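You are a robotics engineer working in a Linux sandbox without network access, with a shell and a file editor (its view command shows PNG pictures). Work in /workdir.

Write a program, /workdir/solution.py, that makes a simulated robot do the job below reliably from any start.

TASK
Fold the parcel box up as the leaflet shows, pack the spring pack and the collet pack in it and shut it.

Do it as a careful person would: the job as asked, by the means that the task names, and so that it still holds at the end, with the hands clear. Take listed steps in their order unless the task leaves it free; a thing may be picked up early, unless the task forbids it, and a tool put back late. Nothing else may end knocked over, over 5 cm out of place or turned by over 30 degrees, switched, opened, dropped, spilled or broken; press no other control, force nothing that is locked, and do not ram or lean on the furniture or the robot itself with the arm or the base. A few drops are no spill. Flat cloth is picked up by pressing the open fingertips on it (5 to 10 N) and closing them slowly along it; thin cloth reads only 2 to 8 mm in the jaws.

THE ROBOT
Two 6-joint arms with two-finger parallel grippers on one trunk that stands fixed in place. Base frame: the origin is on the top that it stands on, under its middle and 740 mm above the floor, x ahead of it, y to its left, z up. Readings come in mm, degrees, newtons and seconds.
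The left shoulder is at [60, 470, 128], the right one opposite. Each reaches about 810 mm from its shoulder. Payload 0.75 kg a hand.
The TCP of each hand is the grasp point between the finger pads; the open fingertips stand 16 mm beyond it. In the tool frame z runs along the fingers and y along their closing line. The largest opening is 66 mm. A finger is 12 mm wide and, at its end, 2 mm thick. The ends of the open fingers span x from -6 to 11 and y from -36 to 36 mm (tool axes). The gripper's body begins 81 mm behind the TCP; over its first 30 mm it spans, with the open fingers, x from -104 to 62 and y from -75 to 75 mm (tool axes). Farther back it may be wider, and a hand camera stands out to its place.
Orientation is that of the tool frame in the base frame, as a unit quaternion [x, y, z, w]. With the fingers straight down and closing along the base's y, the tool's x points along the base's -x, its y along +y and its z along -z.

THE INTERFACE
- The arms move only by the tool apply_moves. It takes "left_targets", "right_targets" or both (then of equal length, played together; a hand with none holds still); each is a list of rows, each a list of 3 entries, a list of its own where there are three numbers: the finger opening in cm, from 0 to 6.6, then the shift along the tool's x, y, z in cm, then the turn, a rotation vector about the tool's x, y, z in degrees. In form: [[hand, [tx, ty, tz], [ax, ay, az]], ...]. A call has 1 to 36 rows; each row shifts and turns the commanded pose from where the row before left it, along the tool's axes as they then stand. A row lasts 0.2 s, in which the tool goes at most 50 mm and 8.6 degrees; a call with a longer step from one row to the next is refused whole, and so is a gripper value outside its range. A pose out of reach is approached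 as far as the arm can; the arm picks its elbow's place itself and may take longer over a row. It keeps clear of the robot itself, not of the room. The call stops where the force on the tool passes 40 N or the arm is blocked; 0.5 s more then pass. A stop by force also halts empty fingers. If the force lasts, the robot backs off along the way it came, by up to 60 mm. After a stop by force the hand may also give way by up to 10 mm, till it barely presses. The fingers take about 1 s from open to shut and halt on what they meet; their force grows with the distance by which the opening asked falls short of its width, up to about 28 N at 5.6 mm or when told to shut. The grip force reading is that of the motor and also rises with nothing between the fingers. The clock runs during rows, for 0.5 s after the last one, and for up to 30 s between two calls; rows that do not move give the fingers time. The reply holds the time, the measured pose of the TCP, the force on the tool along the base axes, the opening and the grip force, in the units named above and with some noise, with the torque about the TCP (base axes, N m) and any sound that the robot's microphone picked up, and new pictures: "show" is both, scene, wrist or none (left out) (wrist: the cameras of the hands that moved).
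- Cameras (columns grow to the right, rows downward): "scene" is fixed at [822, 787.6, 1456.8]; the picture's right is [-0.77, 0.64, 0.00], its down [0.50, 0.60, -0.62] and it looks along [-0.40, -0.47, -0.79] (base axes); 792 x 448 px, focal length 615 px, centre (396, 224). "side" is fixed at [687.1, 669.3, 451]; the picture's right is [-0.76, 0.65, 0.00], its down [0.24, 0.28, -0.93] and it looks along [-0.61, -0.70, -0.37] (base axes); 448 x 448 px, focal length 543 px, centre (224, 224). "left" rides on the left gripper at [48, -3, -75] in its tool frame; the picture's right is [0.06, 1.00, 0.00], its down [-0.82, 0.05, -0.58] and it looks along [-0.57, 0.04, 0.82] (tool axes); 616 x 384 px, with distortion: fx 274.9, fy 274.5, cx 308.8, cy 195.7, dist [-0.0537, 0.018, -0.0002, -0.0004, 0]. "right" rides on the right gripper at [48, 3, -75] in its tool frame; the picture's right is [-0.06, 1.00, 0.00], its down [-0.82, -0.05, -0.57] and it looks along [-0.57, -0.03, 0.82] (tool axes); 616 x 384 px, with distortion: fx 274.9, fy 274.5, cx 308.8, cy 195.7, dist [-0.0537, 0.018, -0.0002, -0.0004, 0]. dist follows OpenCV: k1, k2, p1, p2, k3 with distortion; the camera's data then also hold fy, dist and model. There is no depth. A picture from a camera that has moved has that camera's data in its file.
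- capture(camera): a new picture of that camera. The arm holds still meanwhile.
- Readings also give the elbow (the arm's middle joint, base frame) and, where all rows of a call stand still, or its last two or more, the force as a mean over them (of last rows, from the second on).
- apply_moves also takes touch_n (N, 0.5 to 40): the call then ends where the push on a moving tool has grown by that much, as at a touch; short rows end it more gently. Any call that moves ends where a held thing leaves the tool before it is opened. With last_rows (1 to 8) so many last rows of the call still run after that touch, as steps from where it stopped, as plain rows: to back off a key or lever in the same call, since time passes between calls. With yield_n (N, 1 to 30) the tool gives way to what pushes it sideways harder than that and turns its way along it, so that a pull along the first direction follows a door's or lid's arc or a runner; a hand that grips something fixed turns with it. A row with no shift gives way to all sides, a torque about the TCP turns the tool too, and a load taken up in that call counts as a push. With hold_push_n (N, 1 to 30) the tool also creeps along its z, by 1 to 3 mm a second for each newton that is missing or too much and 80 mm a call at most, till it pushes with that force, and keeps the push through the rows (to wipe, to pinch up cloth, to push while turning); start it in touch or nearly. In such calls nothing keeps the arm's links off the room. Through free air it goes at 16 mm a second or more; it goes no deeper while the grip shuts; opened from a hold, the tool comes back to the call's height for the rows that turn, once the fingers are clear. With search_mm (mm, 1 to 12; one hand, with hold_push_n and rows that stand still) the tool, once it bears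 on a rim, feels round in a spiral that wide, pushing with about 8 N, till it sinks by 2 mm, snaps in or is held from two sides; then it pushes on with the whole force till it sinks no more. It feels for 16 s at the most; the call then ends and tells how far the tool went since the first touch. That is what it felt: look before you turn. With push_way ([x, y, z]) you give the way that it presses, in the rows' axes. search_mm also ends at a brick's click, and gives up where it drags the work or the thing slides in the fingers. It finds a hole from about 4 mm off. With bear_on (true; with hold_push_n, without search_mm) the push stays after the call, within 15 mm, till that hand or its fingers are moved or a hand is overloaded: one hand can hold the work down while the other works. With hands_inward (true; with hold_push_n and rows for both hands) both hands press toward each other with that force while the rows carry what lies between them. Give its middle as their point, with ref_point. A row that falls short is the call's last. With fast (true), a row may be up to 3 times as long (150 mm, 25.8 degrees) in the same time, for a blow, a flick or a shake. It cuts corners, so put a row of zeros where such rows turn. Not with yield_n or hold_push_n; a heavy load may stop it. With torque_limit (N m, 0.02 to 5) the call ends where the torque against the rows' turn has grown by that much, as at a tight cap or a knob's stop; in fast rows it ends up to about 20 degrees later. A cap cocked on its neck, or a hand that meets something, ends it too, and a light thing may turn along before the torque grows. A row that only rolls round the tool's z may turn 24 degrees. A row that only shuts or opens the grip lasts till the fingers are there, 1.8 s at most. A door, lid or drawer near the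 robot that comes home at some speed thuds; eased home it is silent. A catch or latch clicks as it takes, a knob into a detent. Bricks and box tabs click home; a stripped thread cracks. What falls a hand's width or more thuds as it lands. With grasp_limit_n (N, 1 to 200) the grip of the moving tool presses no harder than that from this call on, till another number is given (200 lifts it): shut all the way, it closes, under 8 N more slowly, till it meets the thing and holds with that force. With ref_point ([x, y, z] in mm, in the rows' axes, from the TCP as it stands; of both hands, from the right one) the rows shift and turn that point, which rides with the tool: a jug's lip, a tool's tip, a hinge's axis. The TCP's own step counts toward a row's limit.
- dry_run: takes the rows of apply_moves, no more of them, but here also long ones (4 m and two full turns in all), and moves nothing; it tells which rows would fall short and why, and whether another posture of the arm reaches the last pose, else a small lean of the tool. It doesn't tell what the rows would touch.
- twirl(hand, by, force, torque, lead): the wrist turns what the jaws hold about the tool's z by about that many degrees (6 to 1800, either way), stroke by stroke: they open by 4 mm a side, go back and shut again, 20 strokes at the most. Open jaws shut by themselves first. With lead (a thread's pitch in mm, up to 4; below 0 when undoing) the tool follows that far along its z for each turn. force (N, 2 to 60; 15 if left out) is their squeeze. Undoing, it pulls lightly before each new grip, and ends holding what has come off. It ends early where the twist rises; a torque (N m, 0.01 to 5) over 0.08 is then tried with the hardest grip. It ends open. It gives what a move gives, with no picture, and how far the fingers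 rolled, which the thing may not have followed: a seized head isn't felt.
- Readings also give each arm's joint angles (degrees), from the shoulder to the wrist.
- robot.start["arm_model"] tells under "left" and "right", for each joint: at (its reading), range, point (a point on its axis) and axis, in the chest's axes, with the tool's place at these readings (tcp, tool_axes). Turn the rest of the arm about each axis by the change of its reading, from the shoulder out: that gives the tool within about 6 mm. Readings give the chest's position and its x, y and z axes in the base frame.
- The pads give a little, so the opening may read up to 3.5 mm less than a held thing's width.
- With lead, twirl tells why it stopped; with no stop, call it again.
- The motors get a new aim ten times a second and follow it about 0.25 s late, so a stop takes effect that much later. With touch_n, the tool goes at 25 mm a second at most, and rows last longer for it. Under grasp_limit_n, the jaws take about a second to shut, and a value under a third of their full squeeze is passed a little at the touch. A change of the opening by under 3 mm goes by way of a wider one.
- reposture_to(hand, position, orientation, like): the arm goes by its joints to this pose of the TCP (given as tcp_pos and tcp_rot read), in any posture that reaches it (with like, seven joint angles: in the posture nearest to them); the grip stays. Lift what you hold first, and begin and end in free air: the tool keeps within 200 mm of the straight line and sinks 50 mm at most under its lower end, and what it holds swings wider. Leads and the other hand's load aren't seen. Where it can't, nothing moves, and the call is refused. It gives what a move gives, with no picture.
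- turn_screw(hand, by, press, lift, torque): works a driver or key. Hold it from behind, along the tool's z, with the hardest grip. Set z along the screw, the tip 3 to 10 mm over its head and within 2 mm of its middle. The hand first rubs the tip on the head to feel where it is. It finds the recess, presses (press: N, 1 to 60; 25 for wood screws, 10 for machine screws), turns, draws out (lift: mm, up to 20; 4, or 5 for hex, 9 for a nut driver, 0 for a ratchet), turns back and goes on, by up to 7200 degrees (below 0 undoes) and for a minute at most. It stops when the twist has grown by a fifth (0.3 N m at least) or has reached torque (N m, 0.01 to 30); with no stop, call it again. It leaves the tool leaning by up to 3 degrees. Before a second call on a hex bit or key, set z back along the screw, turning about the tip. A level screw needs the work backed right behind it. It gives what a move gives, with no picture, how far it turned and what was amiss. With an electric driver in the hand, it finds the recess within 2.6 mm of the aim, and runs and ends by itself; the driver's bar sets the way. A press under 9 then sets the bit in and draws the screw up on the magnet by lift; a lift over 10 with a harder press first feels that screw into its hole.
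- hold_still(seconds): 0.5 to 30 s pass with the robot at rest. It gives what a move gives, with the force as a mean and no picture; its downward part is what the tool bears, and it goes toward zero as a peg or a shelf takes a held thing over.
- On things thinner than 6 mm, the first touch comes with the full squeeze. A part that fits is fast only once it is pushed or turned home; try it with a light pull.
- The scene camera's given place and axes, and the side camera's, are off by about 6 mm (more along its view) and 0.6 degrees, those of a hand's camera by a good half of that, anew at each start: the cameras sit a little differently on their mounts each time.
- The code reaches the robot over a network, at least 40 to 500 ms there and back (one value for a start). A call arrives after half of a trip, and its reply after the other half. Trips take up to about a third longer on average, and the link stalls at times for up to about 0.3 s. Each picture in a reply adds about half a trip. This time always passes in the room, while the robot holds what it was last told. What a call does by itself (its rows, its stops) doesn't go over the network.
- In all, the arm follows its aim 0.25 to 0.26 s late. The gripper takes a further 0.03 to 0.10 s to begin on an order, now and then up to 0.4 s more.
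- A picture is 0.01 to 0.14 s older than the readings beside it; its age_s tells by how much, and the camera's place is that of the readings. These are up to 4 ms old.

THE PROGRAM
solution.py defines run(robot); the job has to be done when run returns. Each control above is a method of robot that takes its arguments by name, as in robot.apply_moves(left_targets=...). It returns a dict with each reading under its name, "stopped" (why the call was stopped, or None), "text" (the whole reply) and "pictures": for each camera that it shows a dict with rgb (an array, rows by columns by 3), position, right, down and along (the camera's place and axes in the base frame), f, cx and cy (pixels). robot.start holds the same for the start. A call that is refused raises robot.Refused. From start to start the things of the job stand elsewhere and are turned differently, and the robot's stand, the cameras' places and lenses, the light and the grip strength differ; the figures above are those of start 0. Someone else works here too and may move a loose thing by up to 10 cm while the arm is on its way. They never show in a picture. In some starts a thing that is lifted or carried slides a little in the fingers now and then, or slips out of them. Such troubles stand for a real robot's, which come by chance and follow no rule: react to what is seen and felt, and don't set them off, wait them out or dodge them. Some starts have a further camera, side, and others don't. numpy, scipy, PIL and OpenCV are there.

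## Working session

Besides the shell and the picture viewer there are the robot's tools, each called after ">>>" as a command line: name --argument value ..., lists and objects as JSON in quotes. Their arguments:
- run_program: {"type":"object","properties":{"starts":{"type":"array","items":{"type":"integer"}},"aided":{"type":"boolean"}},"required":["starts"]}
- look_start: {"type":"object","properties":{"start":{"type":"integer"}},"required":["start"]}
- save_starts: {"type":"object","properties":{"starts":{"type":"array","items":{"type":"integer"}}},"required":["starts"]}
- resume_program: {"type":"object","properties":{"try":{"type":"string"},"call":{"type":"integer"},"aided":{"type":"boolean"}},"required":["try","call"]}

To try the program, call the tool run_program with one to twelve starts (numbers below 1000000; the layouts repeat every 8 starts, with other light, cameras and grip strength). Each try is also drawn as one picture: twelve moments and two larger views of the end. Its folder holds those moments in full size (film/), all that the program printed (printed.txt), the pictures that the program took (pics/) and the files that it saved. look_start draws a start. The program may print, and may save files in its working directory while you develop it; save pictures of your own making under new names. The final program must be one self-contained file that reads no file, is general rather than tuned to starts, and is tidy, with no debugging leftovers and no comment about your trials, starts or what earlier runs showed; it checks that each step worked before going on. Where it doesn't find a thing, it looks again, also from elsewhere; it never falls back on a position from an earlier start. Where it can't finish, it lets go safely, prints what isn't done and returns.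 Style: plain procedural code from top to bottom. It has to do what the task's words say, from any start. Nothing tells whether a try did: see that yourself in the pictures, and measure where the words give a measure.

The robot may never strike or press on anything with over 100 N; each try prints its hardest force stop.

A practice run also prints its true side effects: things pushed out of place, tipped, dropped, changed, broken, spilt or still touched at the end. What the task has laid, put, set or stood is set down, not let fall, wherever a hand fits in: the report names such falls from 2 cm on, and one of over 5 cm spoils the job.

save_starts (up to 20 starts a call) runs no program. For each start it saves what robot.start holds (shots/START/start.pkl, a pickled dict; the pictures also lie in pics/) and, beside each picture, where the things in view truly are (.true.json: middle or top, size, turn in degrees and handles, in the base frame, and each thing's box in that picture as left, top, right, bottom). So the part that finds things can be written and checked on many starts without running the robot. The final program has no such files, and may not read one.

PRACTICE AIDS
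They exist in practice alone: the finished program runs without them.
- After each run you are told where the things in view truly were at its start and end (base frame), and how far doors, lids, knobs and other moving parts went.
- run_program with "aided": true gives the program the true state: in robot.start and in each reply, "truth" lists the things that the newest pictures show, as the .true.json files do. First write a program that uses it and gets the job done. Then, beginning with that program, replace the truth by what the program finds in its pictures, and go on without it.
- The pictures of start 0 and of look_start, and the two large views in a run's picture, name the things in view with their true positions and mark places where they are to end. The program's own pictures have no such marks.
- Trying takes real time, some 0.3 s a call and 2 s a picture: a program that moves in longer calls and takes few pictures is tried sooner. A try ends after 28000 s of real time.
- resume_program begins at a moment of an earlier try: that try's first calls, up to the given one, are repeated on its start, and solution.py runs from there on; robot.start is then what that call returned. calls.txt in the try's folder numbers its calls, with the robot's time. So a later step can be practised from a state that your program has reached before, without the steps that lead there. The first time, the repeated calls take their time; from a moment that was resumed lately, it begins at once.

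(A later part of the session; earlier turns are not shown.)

>>> run_program --starts '[144,145,146,147,148,149,150,151,152,153,154,155]' --aided false

```text
start 144: the program ran to its end; ended at 961 s after 341 calls; force stops 0; side effects: none; picture: runs/097_start144/film.png
truly, at the start (base frame, mm): parcel box middle [166.0, -2.0, 2.0], turned 174.0 degrees; spring pack middle [79.0, 306.0, 9.0], turned -155.0 degrees; parcel box inside top [165.0, -4.0, 3.0], turned 174.0 degrees; collet pack middle [216.0, 252.0, 9.0], turned 161.0 degrees; parcel box left side middle [283.0, -14.0, 2.0], turned to 0.0 degrees (shut 90.0, open 0.0); parcel box left front ear middle [295.0, 108.0, 2.0], turned to -0.0 degrees (shut 90.0, open 0.0); parcel box left back ear middle [271.0, -136.0, 2.0], turned to 0.0 degrees (shut 90.0, open 0.0); parcel box front wall middle [178.0, 121.0, 2.0], turned to -0.0 degrees (shut 90.0, open 0.0); parcel box back wall middle [153.0, -125.0, 2.0], turned to -0.0 degrees (shut 90.0, open 0.0); parcel box wall top middle [181.0, 150.0, 2.0], turned to -0.0 degrees (shut 90.0, open 0.0); parcel box inner wall middle [184.0, 180.0, 2.0], turned to -0.0 degrees (shut 90.0, open 0.0); parcel box right side middle [48.0, 10.0, 2.0], turned to 0.0 degrees (shut 90.0, open 0.0); parcel box left lid wing middle [249.0, -256.0, 2.0], turned to 0.0 degrees (shut 90.0, open 0.0); parcel box right front ear middle [60.0, 132.0, 2.0], turned to -0.0 degrees (shut 90.0, open 0.0); parcel box right back ear middle [36.0, -112.0, 2.0], turned to 0.0 degrees (shut 90.0, open 0.0); parcel box lid middle [142.0, -242.0, 2.0], turned to 0.0 degrees (shut 90.0, open 0.0)
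truly, at the end (base frame, mm): parcel box middle [231.0, 73.0, 2.0], turned -174.0 degrees; spring pack middle [235.0, 40.0, 12.0], turned -174.0 degrees; parcel box inside top [231.0, 71.0, 3.0], turned -174.0 degrees; collet pack middle [229.0, 107.0, 12.0], turned -174.0 degrees; parcel box wall top middle [220.0, 166.0, 55.0], turned to 84.6 degrees (shut 90.0, open 0.0); parcel box front wall middle [220.0, 169.0, 28.0], turned to 89.5 degrees (shut 90.0, open 0.0); parcel box inner wall middle [221.0, 162.0, 29.0], turned to 94.6 degrees (shut 90.0, open 0.0); parcel box lid flap middle [221.0, 159.0, 29.0], turned to 89.6 degrees (shut 90.0, open 0.0); parcel box left front ear middle [282.0, 173.0, 28.0], turned to 89.6 degrees (shut 90.0, open 0.0); parcel box back wall middle [241.0, -23.0, 28.0], turned to 90.5 degrees (shut 90.0, open 0.0); parcel box left back ear middle [303.0, -12.0, 28.0], turned to 90.0 degrees (shut 90.0, open 0.0); parcel box right front ear middle [158.0, 159.0, 28.0], turned to 89.6 degrees (shut 90.0, open 0.0); parcel box right back ear middle [179.0, -26.0, 28.0], turned to 90.0 degrees (shut 90.0, open 0.0); parcel box lid middle [231.0, 69.0, 53.0], turned to 90.7 degrees (shut 90.0, open 0.0); parcel box left lid wing middle [318.0, 82.0, 32.0], turned to 88.0 degrees (shut 90.0, open 0.0); parcel box left side middle [322.0, 83.0, 28.0], turned to 89.3 degrees (shut 90.0, open 0.0)
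truly, parts that move: parcel box left side turns from 90 (shut) to 0 (open) degrees: 0 at the start, 0 to 91.5 on the way, 89.3 at the end; parcel box left front ear turns from 90 (shut) to 0 (open) degrees: -0 at the start, -1.1 to 139.7 on the way, 89.6 at the end; parcel box left back ear turns from 90 (shut) to 0 (open) degrees: 0 at the start, -1.2 to 139.5 on the way, 90 at the end; parcel box front wall turns from 90 (shut) to 0 (open) degrees: -0 at the start, -0.5 to 96.3 on the way, 89.5 at the end; parcel box back wall turns from 90 (shut) to 0 (open) degrees: -0 at the start, -0.8 to 90.5 on the way, 90.5 at the end; parcel box wall top turns from 90 (shut) to 0 (open) degrees: -0 at the start, -0.5 to 97.2 on the way, 84.6 at the end; parcel box inner wall turns from 90 (shut) to 0 (open) degrees: -0 at the start, -0 to 100.4 on the way, 94.6 at the end; parcel box right side turns from 90 (shut) to 0 (open) degrees: 0 at the start, 0 to 91.5 on the way, 89.3 at the end
The box is folded, packed and shut.

start 145: the program ran to its end; ended at 1064 s after 397 calls; force stops 0; side effects: none; picture: runs/097_start145/film.png
truly, at the start (base frame, mm): parcel box middle [255.0, -3.0, 2.0], turned -167.0 degrees; spring pack middle [13.0, 286.0, 9.0], turned 165.0 degrees; parcel box inside top [255.0, -5.0, 3.0], turned -167.0 degrees; collet pack middle [231.0, 302.0, 9.0], turned -177.0 degrees; parcel box left side middle [370.0, 24.0, 2.0], turned to 0.0 degrees (shut 90.0, open 0.0); parcel box back wall middle [283.0, -123.0, 2.0], turned to -0.0 degrees (shut 90.0, open 0.0); parcel box front wall middle [226.0, 117.0, 2.0], turned to -0.0 degrees (shut 90.0, open 0.0); parcel box left back ear middle [398.0, -95.0, 2.0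], turned to 0.0 degrees (shut 90.0, open 0.0); parcel box right side middle [140.0, -31.0, 2.0], turned to 0.0 degrees (shut 90.0, open 0.0); parcel box left front ear middle [341.0, 143.0, 2.0], turned to -0.0 degrees (shut 90.0, open 0.0); parcel box wall top middle [219.0, 146.0, 2.0], turned to -0.0 degrees (shut 90.0, open 0.0); parcel box right back ear middle [168.0, -150.0, 2.0], turned to 0.0 degrees (shut 90.0, open 0.0); parcel box inner wall middle [212.0, 174.0, 2.0], turned to -0.0 degrees (shut 90.0, open 0.0); parcel box right front ear middle [112.0, 89.0, 2.0], turned to -0.0 degrees (shut 90.0, open 0.0); parcel box lid middle [311.0, -238.0, 2.0], turned to 0.0 degrees (shut 90.0, open 0.0); parcel box left lid wing middle [417.0, -216.0, 2.0], turned to 0.0 degrees (shut 90.0, open 0.0)
truly, at the end (base frame, mm): parcel box middle [234.0, 75.0, 2.0], turned -175.0 degrees; spring pack middle [237.0, 40.0, 12.0], turned -175.0 degrees; parcel box inside top [234.0, 73.0, 3.0], turned -175.0 degrees; collet pack middle [231.0, 110.0, 12.0], turned -174.0 degrees; parcel box wall top middle [226.0, 168.0, 55.0], turned to 83.5 degrees (shut 90.0, open 0.0); parcel box front wall middle [226.0, 171.0, 28.0], turned to 89.5 degrees (shut 90.0, open 0.0); parcel box inner wall middle [226.0, 164.0, 29.0], turned to 95.7 degrees (shut 90.0, open 0.0); parcel box lid flap middle [227.0, 161.0, 29.0], turned to 89.6 degrees (shut 90.0, open 0.0); parcel box left front ear middle [288.0, 173.0, 28.0], turned to 89.6 degrees (shut 90.0, open 0.0); parcel box back wall middle [242.0, -21.0, 28.0], turned to 90.5 degrees (shut 90.0, open 0.0); parcel box left back ear middle [304.0, -13.0, 28.0], turned to 90.0 degrees (shut 90.0, open 0.0); parcel box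 right front ear middle [164.0, 163.0, 28.0], turned to 89.6 degrees (shut 90.0, open 0.0); parcel box right back ear middle [180.0, -23.0, 28.0], turned to 90.0 degrees (shut 90.0, open 0.0); parcel box lid middle [234.0, 70.0, 53.0], turned to 90.7 degrees (shut 90.0, open 0.0); parcel box left lid wing middle [321.0, 81.0, 32.0], turned to 88.0 degrees (shut 90.0, open 0.0); parcel box left side middle [325.0, 83.0, 28.0], turned to 89.3 degrees (shut 90.0, open 0.0)
truly, parts that move: parcel box left side turns from 90 (shut) to 0 (open) degrees: 0 at the start, 0 to 91.5 on the way, 89.3 at the end; parcel box back wall turns from 90 (shut) to 0 (open) degrees: -0 at the start, -0.9 to 90.5 on the way, 90.5 at the end; parcel box front wall turns from 90 (shut) to 0 (open) degrees: -0 at the start, -0.3 to 97.9 on the way, 89.5 at the end; parcel box left back ear turns from 90 (shut) to 0 (open) degrees: 0 at the start, -1.2 to 139.2 on the way, 90 at the end; parcel box right side turns from 90 (shut) to 0 (open) degrees: 0 at the start, 0 to 91.5 on the way, 89.3 at the end; parcel box left front ear turns from 90 (shut) to 0 (open) degrees: -0 at the start, -1.2 to 139.6 on the way, 89.6 at the end; parcel box wall top turns from 90 (shut) to 0 (open) degrees: -0 at the start, -0.4 to 97.1 on the way, 83.5 at the end; parcel box right back ear turns from 90 (shut) to 0 (open) degrees: 0 at the start, -0.8 to 139.8 on the way, 90 at the end
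Trouble with the inner wall: stopped in row 20 (left hand): the held thing left the tool; the commanded pose is now the measured one.
The box is folded, packed and shut.

start 146: the program ran to its end; ended at 878 s after 323 calls; force stops 0; side effects: none; picture: runs/097_start146/film.png
truly, at the start (base frame, mm): parcel box middle [190.0, -6.0, 2.0], turned 177.0 degrees; spring pack middle [42.0, 240.0, 9.0], turned -176.0 degrees; parcel box inside top [190.0, -8.0, 3.0], turned 177.0 degrees; collet pack middle [198.0, 307.0, 9.0], turned -153.0 degrees; parcel box left side middle [308.0, -13.0, 2.0], turned to 0.0 degrees (shut 90.0, open 0.0); parcel box left front ear middle [315.0, 110.0, 2.0], turned to -0.0 degrees (shut 90.0, open 0.0); parcel box front wall middle [197.0, 117.0, 2.0], turned to -0.0 degrees (shut 90.0, open 0.0); parcel box left back ear middle [301.0, -135.0, 2.0], turned to 0.0 degrees (shut 90.0, open 0.0); parcel box wall top middle [199.0, 147.0, 2.0], turned to -0.0 degrees (shut 90.0, open 0.0); parcel box back wall middle [183.0, -129.0, 2.0], turned to -0.0 degrees (shut 90.0, open 0.0); parcel box inner wall middle [201.0, 176.0, 2.0], turned to -0.0 degrees (shut 90.0, open 0.0); parcel box right side middle [72.0, 1.0, 2.0], turned to 0.0 degrees (shut 90.0, open 0.0); parcel box right front ear middle [79.0, 123.0, 2.0], turned to -0.0 degrees (shut 90.0, open 0.0); parcel box right back ear middle [65.0, -121.0, 2.0], turned to 0.0 degrees (shut 90.0, open 0.0); parcel box left lid wing middle [284.0, -257.0, 2.0], turned to 0.0 degrees (shut 90.0, open 0.0); parcel box lid middle [176.0, -247.0, 2.0], turned to 0.0 degrees (shut 90.0, open 0.0)
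truly, at the end (base frame, mm): parcel box middle [234.0, 69.0, 2.0], turned -175.0 degrees; spring pack middle [237.0, 34.0, 12.0], turned -176.0 degrees; parcel box inside top [234.0, 68.0, 3.0], turned -175.0 degrees; collet pack middle [232.0, 102.0, 12.0], turned -175.0 degrees; parcel box wall top middle [227.0, 163.0, 55.0], turned to 84.0 degrees (shut 90.0, open 0.0); parcel box front wall middle [226.0, 166.0, 28.0], turned to 89.5 degrees (shut 90.0, open 0.0); parcel box inner wall middle [227.0, 159.0, 29.0], turned to 95.1 degrees (shut 90.0, open 0.0); parcel box back wall middle [242.0, -27.0, 28.0], turned to 90.5 degrees (shut 90.0, open 0.0); parcel box left front ear middle [289.0, 168.0, 28.0], turned to 89.6 degrees (shut 90.0, open 0.0); parcel box lid flap middle [227.0, 156.0, 28.0], turned to 89.5 degrees (shut 90.0, open 0.0); parcel box left back ear middle [304.0, -18.0, 28.0], turned to 90.0 degrees (shut 90.0, open 0.0); parcel box right front ear middle [164.0, 158.0, 28.0], turned to 89.6 degrees (shut 90.0, open 0.0); parcel box right back ear middle [179.0, -28.0, 28.0], turned to 90.0 degrees (shut 90.0, open 0.0); parcel box lid middle [235.0, 65.0, 52.0], turned to 90.8 degrees (shut 90.0, open 0.0); parcel box left lid wing middle [322.0, 75.0, 32.0], turned to 88.0 degrees (shut 90.0, open 0.0); parcel box left side middle [326.0, 77.0, 28.0], turned to 89.3 degrees (shut 90.0, open 0.0)
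truly, parts that move: parcel box left side turns from 90 (shut) to 0 (open) degrees: 0 at the start, 0 to 91.5 on the way, 89.3 at the end; parcel box left front ear turns from 90 (shut) to 0 (open) degrees: -0 at the start, -1.1 to 139.7 on the way, 89.6 at the end; parcel box front wall turns from 90 (shut) to 0 (open) degrees: -0 at the start, -0.3 to 97.6 on the way, 89.5 at the end; parcel box left back ear turns from 90 (shut) to 0 (open) degrees: 0 at the start, -1.1 to 139.2 on the way, 90 at the end; parcel box wall top turns from 90 (shut) to 0 (open) degrees: -0 at the start, -0.4 to 97.3 on the way, 84 at the end; parcel box back wall turns from 90 (shut) to 0 (open) degrees: -0 at the start, -0.7 to 90.5 on the way, 90.5 at the end; parcel box inner wall turns from 90 (shut) to 0 (open) degrees: -0 at the start, -0 to 100.1 on the way, 95.1 at the end; parcel box right side turns from 90 (shut) to 0 (open) degrees: 0 at the start, 0 to 91.5 on the way, 89.3 at the end
The box is folded, packed and shut.

start 147: the program ran to its end; ended at 1019 s after 390 calls; force stops 0; side effects: none; picture: runs/097_start147/film.png
truly, at the start (base frame, mm): parcel box middle [211.0, -2.0, 2.0], turned 173.0 degrees; spring pack middle [67.0, 313.0, 9.0], turned -155.0 degrees; parcel box inside top [210.0, -4.0, 3.0], turned 173.0 degrees; collet pack middle [200.0, 322.0, 9.0], turned -144.0 degrees; parcel box left lid wing middle [287.0, -258.0, 2.0], turned to 0.0 degrees (shut 90.0, open 0.0); parcel box lid flap middle [166.0, -354.0, 2.0], turned to 0.0 degrees (shut 90.0, open 0.0); parcel box lid middle [180.0, -241.0, 2.0], turned to 0.0 degrees (shut 90.0, open 0.0); parcel box inner wall middle [234.0, 179.0, 2.0], turned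 to -0.0 degrees (shut 90.0, open 0.0); parcel box left back ear middle [312.0, -138.0, 2.0], turned to 0.0 degrees (shut 90.0, open 0.0); parcel box wall top middle [230.0, 150.0, 2.0], turned to -0.0 degrees (shut 90.0, open 0.0); parcel box left front ear middle [343.0, 105.0, 2.0], turned to -0.0 degrees (shut 90.0, open 0.0); parcel box front wall middle [226.0, 120.0, 2.0], turned to -0.0 degrees (shut 90.0, open 0.0); parcel box back wall middle [195.0, -124.0, 2.0], turned to -0.0 degrees (shut 90.0, open 0.0); parcel box right lid wing middle [73.0, -231.0, 2.0], turned to 0.0 degrees (shut 90.0, open 0.0)
truly, at the end (base frame, mm): parcel box middle [238.0, 78.0, 2.0], turned -175.0 degrees; spring pack middle [244.0, 44.0, 12.0], turned -175.0 degrees; parcel box inside top [239.0, 76.0, 3.0], turned -175.0 degrees; collet pack middle [236.0, 112.0, 12.0], turned -174.0 degrees; parcel box wall top middle [231.0, 171.0, 55.0], turned to 84.0 degrees (shut 90.0, open 0.0); parcel box front wall middle [230.0, 174.0, 28.0], turned to 89.5 degrees (shut 90.0, open 0.0); parcel box inner wall middle [231.0, 167.0, 29.0], turned to 95.2 degrees (shut 90.0, open 0.0); parcel box left front ear middle [293.0, 176.0, 28.0], turned to 89.6 degrees (shut 90.0, open 0.0); parcel box lid flap middle [231.0, 164.0, 28.0], turned to 89.2 degrees (shut 90.0, open 0.0); parcel box back wall middle [246.0, -18.0, 28.0], turned to 90.5 degrees (shut 90.0, open 0.0); parcel box left back ear middle [308.0, -10.0, 28.0], turned to 90.0 degrees (shut 90.0, open 0.0); parcel box right front ear middle [168.0, 166.0, 28.0], turned to 89.6 degrees (shut 90.0, open 0.0); parcel box right back ear middle [184.0, -20.0, 28.0], turned to 90.0 degrees (shut 90.0, open 0.0); parcel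 box lid middle [239.0, 73.0, 52.0], turned to 91.1 degrees (shut 90.0, open 0.0); parcel box left lid wing middle [326.0, 83.0, 31.0], turned to 88.0 degrees (shut 90.0, open 0.0); parcel box left side middle [330.0, 85.0, 28.0], turned to 89.4 degrees (shut 90.0, open 0.0)
truly, parts that move: parcel box left lid wing turns from 90 (shut) to 0 (open) degrees: 0 at the start, 0 to 108.8 on the way, 88 at the end; parcel box lid flap turns from 90 (shut) to 0 (open) degrees: 0 at the start, -10.9 to 124.9 on the way, 89.2 at the end; parcel box lid turns from 90 (shut) to 0 (open) degrees: 0 at the start, -1.4 to 91.1 on the way, 91.1 at the end; parcel box inner wall turns from 90 (shut) to 0 (open) degrees: -0 at the start, -0 to 100.4 on the way, 95.2 at the end; parcel box left back ear turns from 90 (shut) to 0 (open) degrees: 0 at the start, -1.3 to 139.5 on the way, 90 at the end; parcel box wall top turns from 90 (shut) to 0 (open) degrees: -0 at the start, -0.5 to 97 on the way, 84 at the end; parcel box left front ear turns from 90 (shut) to 0 (open) degrees: -0 at the start, -1.2 to 139.6 on the way, 89.6 at the end; parcel box front wall turns from 90 (shut) to 0 (open) degrees: -0 at the start, -0.2 to 95.1 on the way, 89.5 at the end
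Trouble with the far side wall: the finger does not find the slit beside the ear.
The box is folded, packed and shut.

start 148: the program ran to its end; ended at 1069 s after 393 calls; force stops 0; side effects: none; picture: runs/097_start148/film.png
truly, at the start (base frame, mm): parcel box middle [203.0, -36.0, 2.0], turned -164.0 degrees; spring pack middle [49.0, 296.0, 9.0], turned 148.0 degrees; parcel box inside top [203.0, -37.0, 3.0], turned -164.0 degrees; collet pack middle [267.0, 272.0, 9.0], turned 178.0 degrees; parcel box left side middle [316.0, -3.0, 2.0], turned to 0.0 degrees (shut 90.0, open 0.0); parcel box left front ear middle [282.0, 115.0, 2.0], turned to -0.0 degrees (shut 90.0, open 0.0); parcel box front wall middle [169.0, 83.0, 2.0], turned to -0.0 degrees (shut 90.0, open 0.0); parcel box left back ear middle [350.0, -120.0, 2.0], turned to 0.0 degrees (shut 90.0, open 0.0); parcel box wall top middle [160.0, 111.0, 2.0], turned to -0.0 degrees (shut 90.0, open 0.0); parcel box back wall middle [237.0, -154.0, 2.0], turned to -0.0 degrees (shut 90.0, open 0.0); parcel box inner wall middle [152.0, 140.0, 2.0], turned to -0.0 degrees (shut 90.0, open 0.0); parcel box right side middle [89.0, -69.0, 2.0], turned to 0.0 degrees (shut 90.0, open 0.0); parcel box right front ear middle [55.0, 49.0, 2.0], turned to -0.0 degrees (shut 90.0, open 0.0); parcel box right back ear middle [124.0, -186.0, 2.0], turned to 0.0 degrees (shut 90.0, open 0.0); parcel box left lid wing middle [375.0, -241.0, 2.0], turned to 0.0 degrees (shut 90.0, open 0.0); parcel box lid middle [270.0, -267.0, 2.0], turned to -0.0 degrees (shut 90.0, open 0.0)
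truly, at the end (base frame, mm): parcel box middle [239.0, 76.0, 2.0], turned -173.0 degrees; spring pack middle [244.0, 43.0, 12.0], turned -172.0 degrees; parcel box inside top [239.0, 75.0, 3.0], turned -173.0 degrees; collet pack middle [236.0, 110.0, 12.0], turned -171.0 degrees; parcel box wall top middle [227.0, 169.0, 55.0], turned to 85.7 degrees (shut 90.0, open 0.0); parcel box front wall middle [227.0, 172.0, 28.0], turned to 89.5 degrees (shut 90.0, open 0.0); parcel box inner wall middle [228.0, 165.0, 29.0], turned to 93.5 degrees (shut 90.0, open 0.0); parcel box left front ear middle [289.0, 177.0, 28.0], turned to 89.6 degrees (shut 90.0, open 0.0); parcel box back wall middle [251.0, -19.0, 28.0], turned to 90.4 degrees (shut 90.0, open 0.0); parcel box lid flap middle [228.0, 162.0, 26.0], turned to 88.7 degrees (shut 90.0, open 0.0); parcel box left back ear middle [312.0, -8.0, 28.0], turned to 90.0 degrees (shut 90.0, open 0.0); parcel box right front ear middle [165.0, 161.0, 28.0], turned to 89.6 degrees (shut 90.0, open 0.0); parcel box right back ear middle [189.0, -24.0, 28.0], turned to 90.0 degrees (shut 90.0, open 0.0); parcel box lid middle [239.0, 72.0, 51.0], turned to 91.6 degrees (shut 90.0, open 0.0); parcel box left lid wing middle [326.0, 85.0, 30.0], turned to 88.0 degrees (shut 90.0, open 0.0); parcel box left side middle [330.0, 88.0, 28.0], turned to 89.4 degrees (shut 90.0, open 0.0)
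truly, parts that move: parcel box left side turns from 90 (shut) to 0 (open) degrees: 0 at the start, 0 to 91.5 on the way, 89.4 at the end; parcel box left front ear turns from 90 (shut) to 0 (open) degrees: -0 at the start, -1.3 to 140.5 on the way, 89.6 at the end; parcel box front wall turns from 90 (shut) to 0 (open) degrees: -0 at the start, -1 to 97.9 on the way, 89.5 at the end; parcel box left back ear turns from 90 (shut) to 0 (open) degrees: 0 at the start, -1.4 to 138 on the way, 90 at the end; parcel box wall top turns from 90 (shut) to 0 (open) degrees: -0 at the start, -0.3 to 97.1 on the way, 85.7 at the end; parcel box back wall turns from 90 (shut) to 0 (open) degrees: -0 at the start, -0.8 to 90.5 on the way, 90.4 at the end; parcel box inner wall turns from 90 (shut) to 0 (open) degrees: -0 at the start, -4.6 to 98.7 on the way, 93.5 at the end; parcel box right side turns from 90 (shut) to 0 (open) degrees: 0 at the start, 0 to 91.5 on the way, 89.4 at the end
The box is folded, packed and shut.

start 149: the program ran to its end; ended at 1172 s after 366 calls; force stops 0; side effects: none; picture: runs/097_start149/film.png
truly, at the start (base frame, mm): parcel box middle [212.0, 14.0, 2.0], turned -169.0 degrees; spring pack middle [4.0, 331.0, 9.0], turned 149.0 degrees; parcel box inside top [212.0, 12.0, 3.0], turned -169.0 degrees; collet pack middle [189.0, 345.0, 9.0], turned -164.0 degrees; parcel box lid flap middle [280.0, -334.0, 2.0], turned to 0.0 degrees (shut 90.0, open 0.0); parcel box left lid wing middle [364.0, -206.0, 2.0], turned to 0.0 degrees (shut 90.0, open 0.0); parcel box lid middle [258.0, -223.0, 2.0], turned to 0.0 degrees (shut 90.0, open 0.0); parcel box right lid wing middle [153.0, -247.0, 2.0],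 turned to 0.0 degrees (shut 90.0, open 0.0); parcel box left front ear middle [304.0, 157.0, 2.0], turned to -0.0 degrees (shut 90.0, open 0.0); parcel box inner wall middle [177.0, 193.0, 2.0], turned to -0.0 degrees (shut 90.0, open 0.0); parcel box wall top middle [182.0, 164.0, 2.0], turned to -0.0 degrees (shut 90.0, open 0.0); parcel box front wall middle [188.0, 135.0, 2.0], turned to -0.0 degrees (shut 90.0, open 0.0); parcel box left back ear middle [351.0, -84.0, 2.0], turned to 0.0 degrees (shut 90.0, open 0.0); parcel box back wall middle [235.0, -107.0, 2.0], turned to -0.0 degrees (shut 90.0, open 0.0)
truly, at the end (base frame, mm): parcel box middle [237.0, 76.0, 2.0], turned -177.0 degrees; spring pack middle [240.0, 42.0, 12.0], turned -176.0 degrees; parcel box inside top [237.0, 74.0, 3.0], turned -177.0 degrees; collet pack middle [236.0, 109.0, 12.0], turned -176.0 degrees; parcel box wall top middle [232.0, 169.0, 55.0], turned to 85.1 degrees (shut 90.0, open 0.0); parcel box front wall middle [232.0, 172.0, 28.0], turned to 89.5 degrees (shut 90.0, open 0.0); parcel box inner wall middle [232.0, 165.0, 29.0], turned to 94.1 degrees (shut 90.0, open 0.0); parcel box back wall middle [242.0, -21.0, 28.0], turned to 90.5 degrees (shut 90.0, open 0.0); parcel box left front ear middle [295.0, 172.0, 28.0], turned to 89.6 degrees (shut 90.0, open 0.0); parcel box lid flap middle [233.0, 162.0, 27.0], turned to 89.2 degrees (shut 90.0, open 0.0); parcel box left back ear middle [304.0, -14.0, 28.0], turned to 90.0 degrees (shut 90.0, open 0.0); parcel box right front ear middle [170.0, 166.0, 28.0], turned to 89.6 degrees (shut 90.0, open 0.0); parcel box right back ear middle [180.0, -21.0, 28.0], turned to 90.0 degrees (shut 90.0, open 0.0); parcel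 box lid middle [237.0, 71.0, 52.0], turned to 91.1 degrees (shut 90.0, open 0.0); parcel box left lid wing middle [325.0, 79.0, 31.0], turned to 88.0 degrees (shut 90.0, open 0.0); parcel box left side middle [329.0, 80.0, 28.0], turned to 89.4 degrees (shut 90.0, open 0.0)
truly, parts that move: parcel box lid flap turns from 90 (shut) to 0 (open) degrees: 0 at the start, -10.5 to 123.7 on the way, 89.2 at the end; parcel box left lid wing turns from 90 (shut) to 0 (open) degrees: 0 at the start, -0.1 to 108.1 on the way, 88 at the end; parcel box lid turns from 90 (shut) to 0 (open) degrees: 0 at the start, -1.4 to 91.1 on the way, 91.1 at the end; parcel box right lid wing turns from 90 (shut) to 0 (open) degrees: 0 at the start, 0 to 108.1 on the way, 88 at the end; parcel box left front ear turns from 90 (shut) to 0 (open) degrees: -0 at the start, -1.3 to 139.1 on the way, 89.6 at the end; parcel box inner wall turns from 90 (shut) to 0 (open) degrees: -0 at the start, -0 to 100.1 on the way, 94.1 at the end; parcel box wall top turns from 90 (shut) to 0 (open) degrees: -0 at the start, -0.4 to 97.9 on the way, 85.1 at the end; parcel box front wall turns from 90 (shut) to 0 (open) degrees: -0 at the start, -0.9 to 95.3 on the way, 89.5 at the end
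The box is folded, packed and shut.

start 150: the program ran to its end; ended at 932 s after 332 calls; force stops 0; side effects: none; picture: runs/097_start150/film.png
truly, at the start (base frame, mm): parcel box middle [201.0, 37.0, 2.0], turned -166.0 degrees; spring pack middle [-2.0, 275.0, 9.0], turned 139.0 degrees; parcel box inside top [202.0, 35.0, 3.0], turned -166.0 degrees; collet pack middle [223.0, 327.0, 9.0], turned 151.0 degrees; parcel box lid flap middle [285.0, -308.0, 2.0], turned to 0.0 degrees (shut 90.0, open 0.0); parcel box left front ear middle [287.0, 184.0, 2.0], turned to -0.0 degrees (shut 90.0, open 0.0); parcel box inner wall middle [158.0, 214.0, 2.0], turned to -0.0 degrees (shut 90.0, open 0.0); parcel box wall top middle [165.0, 186.0, 2.0], turned to -0.0 degrees (shut 90.0, open 0.0); parcel box left lid wing middle [364.0, -175.0, 2.0], turned to 0.0 degrees (shut 90.0, open 0.0); parcel box lid middle [259.0, -197.0, 2.0], turned to 0.0 degrees (shut 90.0, open 0.0); parcel box front wall middle [172.0, 157.0, 2.0], turned to -0.0 degrees (shut 90.0, open 0.0); parcel box right lid wing middle [155.0, -226.0, 2.0], turned to 0.0 degrees (shut 90.0, open 0.0); parcel box left side middle [316.0, 65.0, 2.0], turned to 0.0 degrees (shut 90.0, open 0.0)
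truly, at the end (base frame, mm): parcel box middle [234.0, 80.0, 2.0], turned -174.0 degrees; spring pack middle [235.0, 45.0, 12.0], turned -173.0 degrees; parcel box inside top [234.0, 78.0, 3.0], turned -174.0 degrees; collet pack middle [231.0, 114.0, 12.0], turned -174.0 degrees; parcel box wall top middle [224.0, 173.0, 55.0], turned to 83.7 degrees (shut 90.0, open 0.0); parcel box front wall middle [224.0, 176.0, 28.0], turned to 89.5 degrees (shut 90.0, open 0.0); parcel box inner wall middle [224.0, 169.0, 29.0], turned to 95.5 degrees (shut 90.0, open 0.0); parcel box left front ear middle [286.0, 179.0, 28.0], turned to 89.6 degrees (shut 90.0, open 0.0); parcel box lid flap middle [225.0, 166.0, 28.0], turned to 89.5 degrees (shut 90.0, open 0.0); parcel box back wall middle [244.0, -16.0, 28.0], turned to 90.5 degrees (shut 90.0, open 0.0); parcel box left back ear middle [306.0, -7.0, 28.0], turned to 90.0 degrees (shut 90.0, open 0.0); parcel box right front ear middle [162.0, 166.0, 28.0], turned to 89.6 degrees (shut 90.0, open 0.0); parcel box right back ear middle [181.0, -20.0, 28.0], turned to 90.0 degrees (shut 90.0, open 0.0); parcel box lid middle [234.0, 75.0, 53.0], turned to 90.8 degrees (shut 90.0, open 0.0); parcel box left lid wing middle [321.0, 87.0, 32.0], turned to 88.0 degrees (shut 90.0, open 0.0); parcel box left side middle [325.0, 89.0, 28.0], turned to 89.3 degrees (shut 90.0, open 0.0)
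truly, parts that move: parcel box lid flap turns from 90 (shut) to 0 (open) degrees: 0 at the start, -8.8 to 127.6 on the way, 89.5 at the end; parcel box left front ear turns from 90 (shut) to 0 (open) degrees: -0 at the start, -0.8 to 140.1 on the way, 89.6 at the end; parcel box inner wall turns from 90 (shut) to 0 (open) degrees: -0 at the start, -0 to 101 on the way, 95.5 at the end; parcel box wall top turns from 90 (shut) to 0 (open) degrees: -0 at the start, -0.4 to 97.3 on the way, 83.7 at the end; parcel box left lid wing turns from 90 (shut) to 0 (open) degrees: 0 at the start, -0.2 to 107.6 on the way, 88 at the end; parcel box lid turns from 90 (shut) to 0 (open) degrees: 0 at the start, -1.9 to 90.8 on the way, 90.8 at the end; parcel box front wall turns from 90 (shut) to 0 (open) degrees: -0 at the start, -0.5 to 95.2 on the way, 89.5 at the end; parcel box right lid wing turns from 90 (shut) to 0 (open) degrees: 0 at the start, 0 to 107.6 on the way, 88 at the end
The box is folded, packed and shut.

start 151: the program ran to its end; ended at 967 s after 343 calls; force stops 0; side effects: none; picture: runs/097_start151/film.png
truly, at the start (base frame, mm): parcel box middle [158.0, 7.0, 2.0], turned -3.0 degrees; spring pack middle [270.0, -292.0, 9.0], turned -15.0 degrees; parcel box inside top [158.0, 8.0, 3.0], turned -3.0 degrees; collet pack middle [34.0, -340.0, 9.0], turned 22.0 degrees; parcel box right side middle [276.0, 1.0, 2.0], turned to 0.0 degrees (shut 90.0, open 0.0); leaflet middle [475.0, -22.0, 133.0], turned -86.0 degrees; parcel box right front ear middle [270.0, -121.0, 2.0], turned to -0.0 degrees (shut 90.0, open 0.0); parcel box right back ear middle [281.0, 124.0, 2.0], turned to 0.0 degrees (shut 90.0,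 open 0.0); parcel box front wall middle [152.0, -117.0, 2.0], turned to -0.0 degrees (shut 90.0, open 0.0); parcel box back wall middle [163.0, 130.0, 2.0], turned to -0.0 degrees (shut 90.0, open 0.0); parcel box wall top middle [151.0, -146.0, 2.0], turned to -0.0 degrees (shut 90.0, open 0.0); parcel box inner wall middle [150.0, -176.0, 2.0], turned to -0.0 degrees (shut 90.0, open 0.0); parcel box right lid wing middle [276.0, 246.0, 2.0], turned to 0.0 degrees (shut 90.0, open 0.0); parcel box left side middle [40.0, 12.0, 2.0], turned to 0.0 degrees (shut 90.0, open 0.0); parcel box lid middle [168.0, 248.0, 2.0], turned to 0.0 degrees (shut 90.0, open 0.0); parcel box left front ear middle [34.0, -111.0, 2.0], turned to -0.0 degrees (shut 90.0, open 0.0)
truly, at the end (base frame, mm): parcel box middle [230.0, -76.0, 2.0], turned -3.0 degrees; spring pack middle [232.0, -41.0, 12.0], turned -3.0 degrees; parcel box inside top [231.0, -75.0, 3.0], turned -3.0 degrees; collet pack middle [228.0, -110.0, 12.0], turned -3.0 degrees; parcel box wall top middle [225.0, -170.0, 55.0], turned to 84.6 degrees (shut 90.0, open 0.0); parcel box front wall middle [225.0, -173.0, 28.0], turned to 89.5 degrees (shut 90.0, open 0.0); parcel box inner wall middle [225.0, -166.0, 29.0], turned to 94.6 degrees (shut 90.0, open 0.0); parcel box right front ear middle [287.0, -173.0, 28.0], turned to 89.6 degrees (shut 90.0, open 0.0); parcel box lid flap middle [225.0, -163.0, 26.0], turned to 88.9 degrees (shut 90.0, open 0.0); parcel box back wall middle [236.0, 20.0, 28.0], turned to 90.5 degrees (shut 90.0, open 0.0); parcel box right back ear middle [298.0, 13.0, 28.0], turned to 90.0 degrees (shut 90.0, open 0.0); parcel box left front ear middle [163.0, -166.0, 28.0],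 turned to 89.6 degrees (shut 90.0, open 0.0); parcel box lid middle [231.0, -72.0, 51.0], turned to 91.5 degrees (shut 90.0, open 0.0); parcel box right lid wing middle [318.0, -80.0, 30.0], turned to 88.0 degrees (shut 90.0, open 0.0); parcel box right side middle [322.0, -81.0, 28.0], turned to 89.4 degrees (shut 90.0, open 0.0); parcel box left lid wing middle [143.0, -70.0, 30.0], turned to 88.0 degrees (shut 90.0, open 0.0)
truly, parts that move: parcel box right side turns from 90 (shut) to 0 (open) degrees: 0 at the start, 0 to 91.5 on the way, 89.4 at the end; parcel box right front ear turns from 90 (shut) to 0 (open) degrees: -0 at the start, -1.1 to 139.3 on the way, 89.6 at the end; parcel box right back ear turns from 90 (shut) to 0 (open) degrees: 0 at the start, -1.1 to 140.4 on the way, 90 at the end; parcel box front wall turns from 90 (shut) to 0 (open) degrees: -0 at the start, -0.1 to 95.5 on the way, 89.5 at the end; parcel box back wall turns from 90 (shut) to 0 (open) degrees: -0 at the start, -0.9 to 90.5 on the way, 90.5 at the end; parcel box wall top turns from 90 (shut) to 0 (open) degrees: -0 at the start, -0.5 to 97.1 on the way, 84.6 at the end; parcel box inner wall turns from 90 (shut) to 0 (open) degrees: -0 at the start, -0 to 100.5 on the way, 94.6 at the end; parcel box right lid wing turns from 90 (shut) to 0 (open) degrees: 0 at the start, -0.2 to 107.7 on the way, 88 at the end
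The box is folded, packed and shut.

start 152: the program ran to its end; ended at 1130 s after 411 calls; force stops 4, the hardest at 44 N; side effects: none; picture: runs/097_start152/film.png
truly, at the start (base frame, mm): parcel box middle [166.0, -2.0, 2.0], turned 174.0 degrees; spring pack middle [79.0, 306.0, 9.0], turned -155.0 degrees; parcel box inside top [165.0, -4.0, 3.0], turned 174.0 degrees; collet pack middle [216.0, 252.0, 9.0], turned 161.0 degrees; parcel box left lid wing middle [249.0, -256.0, 2.0], turned to 0.0 degrees (shut 90.0, open 0.0); parcel box lid flap middle [130.0, -355.0, 2.0], turned to 0.0 degrees (shut 90.0, open 0.0); parcel box inner wall middle [184.0, 180.0, 2.0], turned to -0.0 degrees (shut 90.0, open 0.0); parcel box wall top middle [181.0, 150.0, 2.0], turned to -0.0 degrees (shut 90.0, open 0.0); parcel box lid middle [142.0, -242.0, 2.0], turned to 0.0 degrees (shut 90.0, open 0.0); parcel box left front ear middle [295.0, 108.0, 2.0], turned to -0.0 degrees (shut 90.0, open 0.0); parcel box left back ear middle [271.0, -136.0, 2.0], turned to 0.0 degrees (shut 90.0, open 0.0); parcel box front wall middle [178.0, 121.0, 2.0], turned to -0.0 degrees (shut 90.0, open 0.0)
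truly, at the end (base frame, mm): parcel box middle [214.0, -43.0, 2.0], turned -179.0 degrees; spring pack middle [79.0, 306.0, 9.0], turned -155.0 degrees; parcel box inside top [214.0, -45.0, 3.0], turned -179.0 degrees; collet pack middle [216.0, 252.0, 9.0], turned 161.0 degrees; parcel box inner wall middle [213.0, 79.0, 78.0], turned to 0.4 degrees (shut 90.0, open 0.0); parcel box wall top middle [213.0, 83.0, 49.0], turned to 40.7 degrees (shut 90.0, open 0.0); parcel box left back ear middle [291.0, -145.0, 36.0], turned to 70.6 degrees (shut 90.0, open 0.0); parcel box right back ear middle [139.0, -148.0, 36.0], turned to 69.1 degrees (shut 90.0, open 0.0); parcel box back wall middle [216.0, -166.0, 2.0], turned to 0.0 degrees (shut 90.0, open 0.0); parcel box front wall middle [213.0, 68.0, 24.0], turned to 56.0 degrees (shut 90.0, open 0.0); parcel box lid middle [217.0, -284.0, 2.0], turned to -0.0 degrees (shut 90.0, open 0.0); parcel box left front ear middle [288.0, 49.0, 37.0], turned to 93.9 degrees (shut 90.0, open 0.0); parcel box right front ear middle [139.0, 51.0, 37.0], turned to 87.6 degrees (shut 90.0, open 0.0); parcel box left lid wing middle [325.0, -287.0, 2.0], turned to 0.3 degrees (shut 90.0, open 0.0); parcel box right lid wing middle [109.0, -289.0, 2.0], turned to 0.4 degrees (shut 90.0, open 0.0); parcel box left side middle [316.0, -42.0, 26.0], turned to 68.0 degrees (shut 90.0, open 0.0)
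truly, parts that move: parcel box left lid wing turns from 90 (shut) to 0 (open) degrees: 0 at the start, 0 to 0.5 on the way, 0.3 at the end; parcel box lid flap turns from 90 (shut) to 0 (open) degrees: 0 at the start, 0 to 0.3 on the way, 0.2 at the end; parcel box inner wall turns from 90 (shut) to 0 (open) degrees: -0 at the start, -5.4 to 14 on the way, 0.4 at the end; parcel box wall top turns from 90 (shut) to 0 (open) degrees: -0 at the start, -0.4 to 113.9 on the way, 40.7 at the end; parcel box lid turns from 90 (shut) to 0 (open) degrees: 0 at the start, -0.4 to 0.6 on the way, -0 at the end; parcel box left front ear turns from 90 (shut) to 0 (open) degrees: -0 at the start, -1.2 to 157.3 on the way, 93.9 at the end; parcel box left back ear turns from 90 (shut) to 0 (open) degrees: 0 at the start, -1.3 to 139.7 on the way, 70.6 at the end; parcel box front wall turns from 90 (shut) to 0 (open) degrees: -0 at the start, -0 to 101.2 on the way, 56 at the end
Trouble with the inner wall: stopped in row 8 (left hand): the force on the tool passed its limit at 44 N (the readings are from after the stop); the commanded pose is now the measured one.
Trouble with the inner wall: stopped in row 11 (left hand): the force on the tool passed its limit at 40 N (the readings are from after the stop); the commanded pose is now the measured one.
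Trouble with the inner wall: stopped in row 16 (left hand): the force on the tool passed its limit at 40 N (the readings are from after the stop); the commanded pose is now the measured one.
Trouble with the inner wall: stopped in row 11 (left hand): the force on the tool passed its limit at 41 N (the readings are from after the stop); the commanded pose is now the measured one.
Giving up, as the inner wall keeps going wrong. Not done: the inner wall, the tabs, the back wall, a wing, the flap, packing the spring pack, packing the collet pack, tucking the wings in, shutting the lid.

start 153: the program ran to its end; ended at 1054 s after 363 calls; force stops 0; side effects: none; picture: runs/097_start153/film.png
truly, at the start (base frame, mm): parcel box middle [255.0, -3.0, 2.0], turned -167.0 degrees; spring pack middle [13.0, 286.0, 9.0], turned 165.0 degrees; parcel box inside top [255.0, -5.0, 3.0], turned -167.0 degrees; collet pack middle [231.0, 302.0, 9.0], turned -177.0 degrees; parcel box left side middle [370.0, 24.0, 2.0], turned to 0.0 degrees (shut 90.0, open 0.0); parcel box back wall middle [283.0, -123.0, 2.0], turned to -0.0 degrees (shut 90.0, open 0.0); parcel box front wall middle [226.0, 117.0, 2.0], turned to -0.0 degrees (shut 90.0, open 0.0); parcel box left back ear middle [398.0, -95.0, 2.0], turned to 0.0 degrees (shut 90.0, open 0.0); parcel box left front ear middle [341.0, 143.0, 2.0], turned to -0.0 degrees (shut 90.0, open 0.0); parcel box right side middle [140.0, -31.0, 2.0], turned to 0.0 degrees (shut 90.0, open 0.0); parcel box wall top middle [219.0, 146.0, 2.0], turned to -0.0 degrees (shut 90.0, open 0.0); parcel box inner wall middle [212.0, 174.0, 2.0], turned to -0.0 degrees (shut 90.0, open 0.0); parcel box right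 back ear middle [168.0, -150.0, 2.0], turned to 0.0 degrees (shut 90.0, open 0.0); parcel box right front ear middle [112.0, 89.0, 2.0], turned to -0.0 degrees (shut 90.0, open 0.0); parcel box lid middle [311.0, -238.0, 2.0], turned to 0.0 degrees (shut 90.0, open 0.0); parcel box left lid wing middle [417.0, -216.0, 2.0], turned to 0.0 degrees (shut 90.0, open 0.0)
truly, at the end (base frame, mm): parcel box middle [234.0, 78.0, 2.0], turned -176.0 degrees; spring pack middle [236.0, 45.0, 12.0], turned -176.0 degrees; parcel box inside top [234.0, 76.0, 3.0], turned -176.0 degrees; collet pack middle [231.0, 112.0, 12.0], turned -176.0 degrees; parcel box wall top middle [228.0, 171.0, 55.0], turned to 83.1 degrees (shut 90.0, open 0.0); parcel box front wall middle [228.0, 175.0, 28.0], turned to 89.5 degrees (shut 90.0, open 0.0); parcel box inner wall middle [228.0, 168.0, 29.0], turned to 96.0 degrees (shut 90.0, open 0.0); parcel box lid flap middle [229.0, 164.0, 30.0], turned to 90.1 degrees (shut 90.0, open 0.0); parcel box back wall middle [241.0, -18.0, 28.0], turned to 90.5 degrees (shut 90.0, open 0.0); parcel box left front ear middle [291.0, 175.0, 28.0], turned to 89.6 degrees (shut 90.0, open 0.0); parcel box left back ear middle [303.0, -11.0, 28.0], turned to 90.0 degrees (shut 90.0, open 0.0); parcel box right front ear middle [166.0, 167.0, 28.0], turned to 89.6 degrees (shut 90.0, open 0.0); parcel box right back ear middle [178.0, -19.0, 28.0], turned to 90.0 degrees (shut 90.0, open 0.0); parcel box lid middle [235.0, 74.0, 53.0], turned to 90.2 degrees (shut 90.0, open 0.0); parcel box left lid wing middle [322.0, 83.0, 33.0], turned to 87.9 degrees (shut 90.0, open 0.0); parcel box left side middle [326.0, 84.0, 28.0], turned to 89.3 degrees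 (shut 90.0, open 0.0)
truly, parts that move: parcel box left side turns from 90 (shut) to 0 (open) degrees: 0 at the start, 0 to 91.5 on the way, 89.3 at the end; parcel box back wall turns from 90 (shut) to 0 (open) degrees: -0 at the start, -0.8 to 90.5 on the way, 90.5 at the end; parcel box front wall turns from 90 (shut) to 0 (open) degrees: -0 at the start, -0.1 to 95.2 on the way, 89.5 at the end; parcel box left back ear turns from 90 (shut) to 0 (open) degrees: 0 at the start, -2 to 139.2 on the way, 90 at the end; parcel box left front ear turns from 90 (shut) to 0 (open) degrees: -0 at the start, -0.9 to 139.5 on the way, 89.6 at the end; parcel box right side turns from 90 (shut) to 0 (open) degrees: 0 at the start, 0 to 91.5 on the way, 89.3 at the end; parcel box wall top turns from 90 (shut) to 0 (open) degrees: -0 at the start, -0.4 to 97.3 on the way, 83.1 at the end; parcel box inner wall turns from 90 (shut) to 0 (open) degrees: -0 at the start, -0 to 110.2 on the way, 96 at the end
The box is folded, packed and shut.

start 154: the program ran to its end; ended at 904 s after 329 calls; force stops 0; side effects: none; picture: runs/097_start154/film.png
truly, at the start (base frame, mm): parcel box middle [190.0, -6.0, 2.0], turned 177.0 degrees; spring pack middle [42.0, 240.0, 9.0], turned -176.0 degrees; parcel box inside top [190.0, -8.0, 3.0], turned 177.0 degrees; collet pack middle [198.0, 307.0, 9.0], turned -153.0 degrees; parcel box left lid wing middle [284.0, -257.0, 2.0], turned to 0.0 degrees (shut 90.0, open 0.0); parcel box lid flap middle [170.0, -360.0, 2.0], turned to 0.0 degrees (shut 90.0, open 0.0); parcel box lid middle [176.0, -247.0, 2.0], turned to 0.0 degrees (shut 90.0, open 0.0); parcel box left back ear middle [301.0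, -135.0, 2.0], turned to 0.0 degrees (shut 90.0, open 0.0); parcel box inner wall middle [201.0, 176.0, 2.0], turned to -0.0 degrees (shut 90.0, open 0.0); parcel box wall top middle [199.0, 147.0, 2.0], turned to -0.0 degrees (shut 90.0, open 0.0); parcel box right lid wing middle [68.0, -244.0, 2.0], turned to 0.0 degrees (shut 90.0, open 0.0)
truly, at the end (base frame, mm): parcel box middle [230.0, 71.0, 2.0], turned -175.0 degrees; spring pack middle [234.0, 36.0, 12.0], turned -175.0 degrees; parcel box inside top [230.0, 69.0, 3.0], turned -175.0 degrees; collet pack middle [230.0, 105.0, 12.0], turned -175.0 degrees; parcel box wall top middle [221.0, 164.0, 55.0], turned to 88.1 degrees (shut 90.0, open 0.0); parcel box front wall middle [221.0, 167.0, 28.0], turned to 89.5 degrees (shut 90.0, open 0.0); parcel box inner wall middle [222.0, 160.0, 29.0], turned to 91.1 degrees (shut 90.0, open 0.0); parcel box left front ear middle [283.0, 169.0, 28.0], turned to 89.6 degrees (shut 90.0, open 0.0); parcel box lid flap middle [222.0, 157.0, 27.0], turned to 89.0 degrees (shut 90.0, open 0.0); parcel box back wall middle [239.0, -25.0, 28.0], turned to 90.5 degrees (shut 90.0, open 0.0); parcel box left back ear middle [301.0, -16.0, 28.0], turned to 90.0 degrees (shut 90.0, open 0.0); parcel box right front ear middle [159.0, 158.0, 28.0], turned to 89.6 degrees (shut 90.0, open 0.0); parcel box right back ear middle [177.0, -28.0, 28.0], turned to 90.0 degrees (shut 90.0, open 0.0); parcel box lid middle [230.0, 66.0, 52.0], turned to 91.3 degrees (shut 90.0, open 0.0); parcel box left lid wing middle [318.0, 77.0, 31.0], turned to 88.0 degrees (shut 90.0, open 0.0); parcel box left side middle [321.0, 79.0, 28.0], turned to 89.4 degrees (shut 90.0, open 0.0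)
truly, parts that move: parcel box left lid wing turns from 90 (shut) to 0 (open) degrees: 0 at the start, 0 to 108.6 on the way, 88 at the end; parcel box lid flap turns from 90 (shut) to 0 (open) degrees: 0 at the start, -12.3 to 125.5 on the way, 89 at the end; parcel box lid turns from 90 (shut) to 0 (open) degrees: 0 at the start, -1.5 to 91.3 on the way, 91.3 at the end; parcel box left back ear turns from 90 (shut) to 0 (open) degrees: 0 at the start, -1.2 to 138.4 on the way, 90 at the end; parcel box inner wall turns from 90 (shut) to 0 (open) degrees: -0 at the start, -0 to 95.1 on the way, 91.1 at the end; parcel box wall top turns from 90 (shut) to 0 (open) degrees: -0 at the start, -0.5 to 97.4 on the way, 88.1 at the end; parcel box right lid wing turns from 90 (shut) to 0 (open) degrees: 0 at the start, 0 to 107.8 on the way, 88 at the end; parcel box back wall turns from 90 (shut) to 0 (open) degrees: -0 at the start, -0.9 to 90.5 on the way, 90.5 at the end
The box is folded, packed and shut.

start 155: the program ran to its end; ended at 1208 s after 403 calls; force stops 0; side effects: none; picture: runs/097_start155/film.png
truly, at the start (base frame, mm): parcel box middle [211.0, -2.0, 2.0], turned 173.0 degrees; spring pack middle [67.0, 313.0, 9.0], turned -155.0 degrees; parcel box inside top [210.0, -4.0, 3.0], turned 173.0 degrees; collet pack middle [200.0, 322.0, 9.0], turned -144.0 degrees; parcel box left side middle [328.0, -17.0, 2.0], turned to 0.0 degrees (shut 90.0, open 0.0); parcel box left front ear middle [343.0, 105.0, 2.0], turned to -0.0 degrees (shut 90.0, open 0.0); parcel box left back ear middle [312.0, -138.0, 2.0], turned to 0.0 degrees (shut 90.0, open 0.0); parcel box front wall middle [226.0, 120.0, 2.0],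 turned to -0.0 degrees (shut 90.0, open 0.0); parcel box back wall middle [195.0, -124.0, 2.0], turned to -0.0 degrees (shut 90.0, open 0.0); parcel box wall top middle [230.0, 150.0, 2.0], turned to -0.0 degrees (shut 90.0, open 0.0); parcel box inner wall middle [234.0, 179.0, 2.0], turned to -0.0 degrees (shut 90.0, open 0.0); parcel box right side middle [93.0, 13.0, 2.0], turned to 0.0 degrees (shut 90.0, open 0.0); parcel box right front ear middle [109.0, 134.0, 2.0], turned to -0.0 degrees (shut 90.0, open 0.0); parcel box right back ear middle [78.0, -109.0, 2.0], turned to 0.0 degrees (shut 90.0, open 0.0); parcel box left lid wing middle [287.0, -258.0, 2.0], turned to 0.0 degrees (shut 90.0, open 0.0); parcel box lid middle [180.0, -241.0, 2.0], turned to 0.0 degrees (shut 90.0, open 0.0)
truly, at the end (base frame, mm): parcel box middle [239.0, 75.0, 2.0], turned -176.0 degrees; spring pack middle [242.0, 41.0, 12.0], turned -176.0 degrees; parcel box inside top [239.0, 74.0, 3.0], turned -176.0 degrees; collet pack middle [237.0, 108.0, 12.0], turned -176.0 degrees; parcel box wall top middle [233.0, 169.0, 55.0], turned to 83.5 degrees (shut 90.0, open 0.0); parcel box front wall middle [232.0, 172.0, 28.0], turned to 89.5 degrees (shut 90.0, open 0.0); parcel box inner wall middle [233.0, 165.0, 29.0], turned to 95.7 degrees (shut 90.0, open 0.0); parcel box lid flap middle [233.0, 162.0, 28.0], turned to 89.4 degrees (shut 90.0, open 0.0); parcel box left front ear middle [295.0, 173.0, 28.0], turned to 89.6 degrees (shut 90.0, open 0.0); parcel box back wall middle [246.0, -21.0, 28.0], turned to 90.5 degrees (shut 90.0, open 0.0); parcel box left back ear middle [308.0, -13.0, 28.0], turned to 90.0 degrees (shut 90.0, open 0.0); parcel box right front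 ear middle [170.0, 164.0, 28.0], turned to 89.6 degrees (shut 90.0, open 0.0); parcel box right back ear middle [183.0, -22.0, 28.0], turned to 90.0 degrees (shut 90.0, open 0.0); parcel box lid middle [240.0, 71.0, 52.0], turned to 90.9 degrees (shut 90.0, open 0.0); parcel box left lid wing middle [327.0, 80.0, 31.0], turned to 88.0 degrees (shut 90.0, open 0.0); parcel box left side middle [331.0, 82.0, 28.0], turned to 89.4 degrees (shut 90.0, open 0.0)
truly, parts that move: parcel box left side turns from 90 (shut) to 0 (open) degrees: 0 at the start, 0 to 91.5 on the way, 89.4 at the end; parcel box left front ear turns from 90 (shut) to 0 (open) degrees: -0 at the start, -1.4 to 139.7 on the way, 89.6 at the end; parcel box left back ear turns from 90 (shut) to 0 (open) degrees: 0 at the start, -1.4 to 139 on the way, 90 at the end; parcel box front wall turns from 90 (shut) to 0 (open) degrees: -0 at the start, -0.6 to 95.8 on the way, 89.5 at the end; parcel box back wall turns from 90 (shut) to 0 (open) degrees: -0 at the start, -0.3 to 90.5 on the way, 90.5 at the end; parcel box wall top turns from 90 (shut) to 0 (open) degrees: -0 at the start, -0.4 to 96.9 on the way, 83.5 at the end; parcel box inner wall turns from 90 (shut) to 0 (open) degrees: -0 at the start, -0 to 100.4 on the way, 95.7 at the end; parcel box right side turns from 90 (shut) to 0 (open) degrees: 0 at the start, 0 to 91.5 on the way, 89.4 at the end
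Trouble with packing the collet pack: stopped in row 8 (left hand): the held thing left the tool; the commanded pose is now the measured one.
Trouble with packing the collet pack: stopped in row 17 (left hand): the held thing left the tool; the commanded pose is now the measured one.
The box is folded, packed and shut.
```

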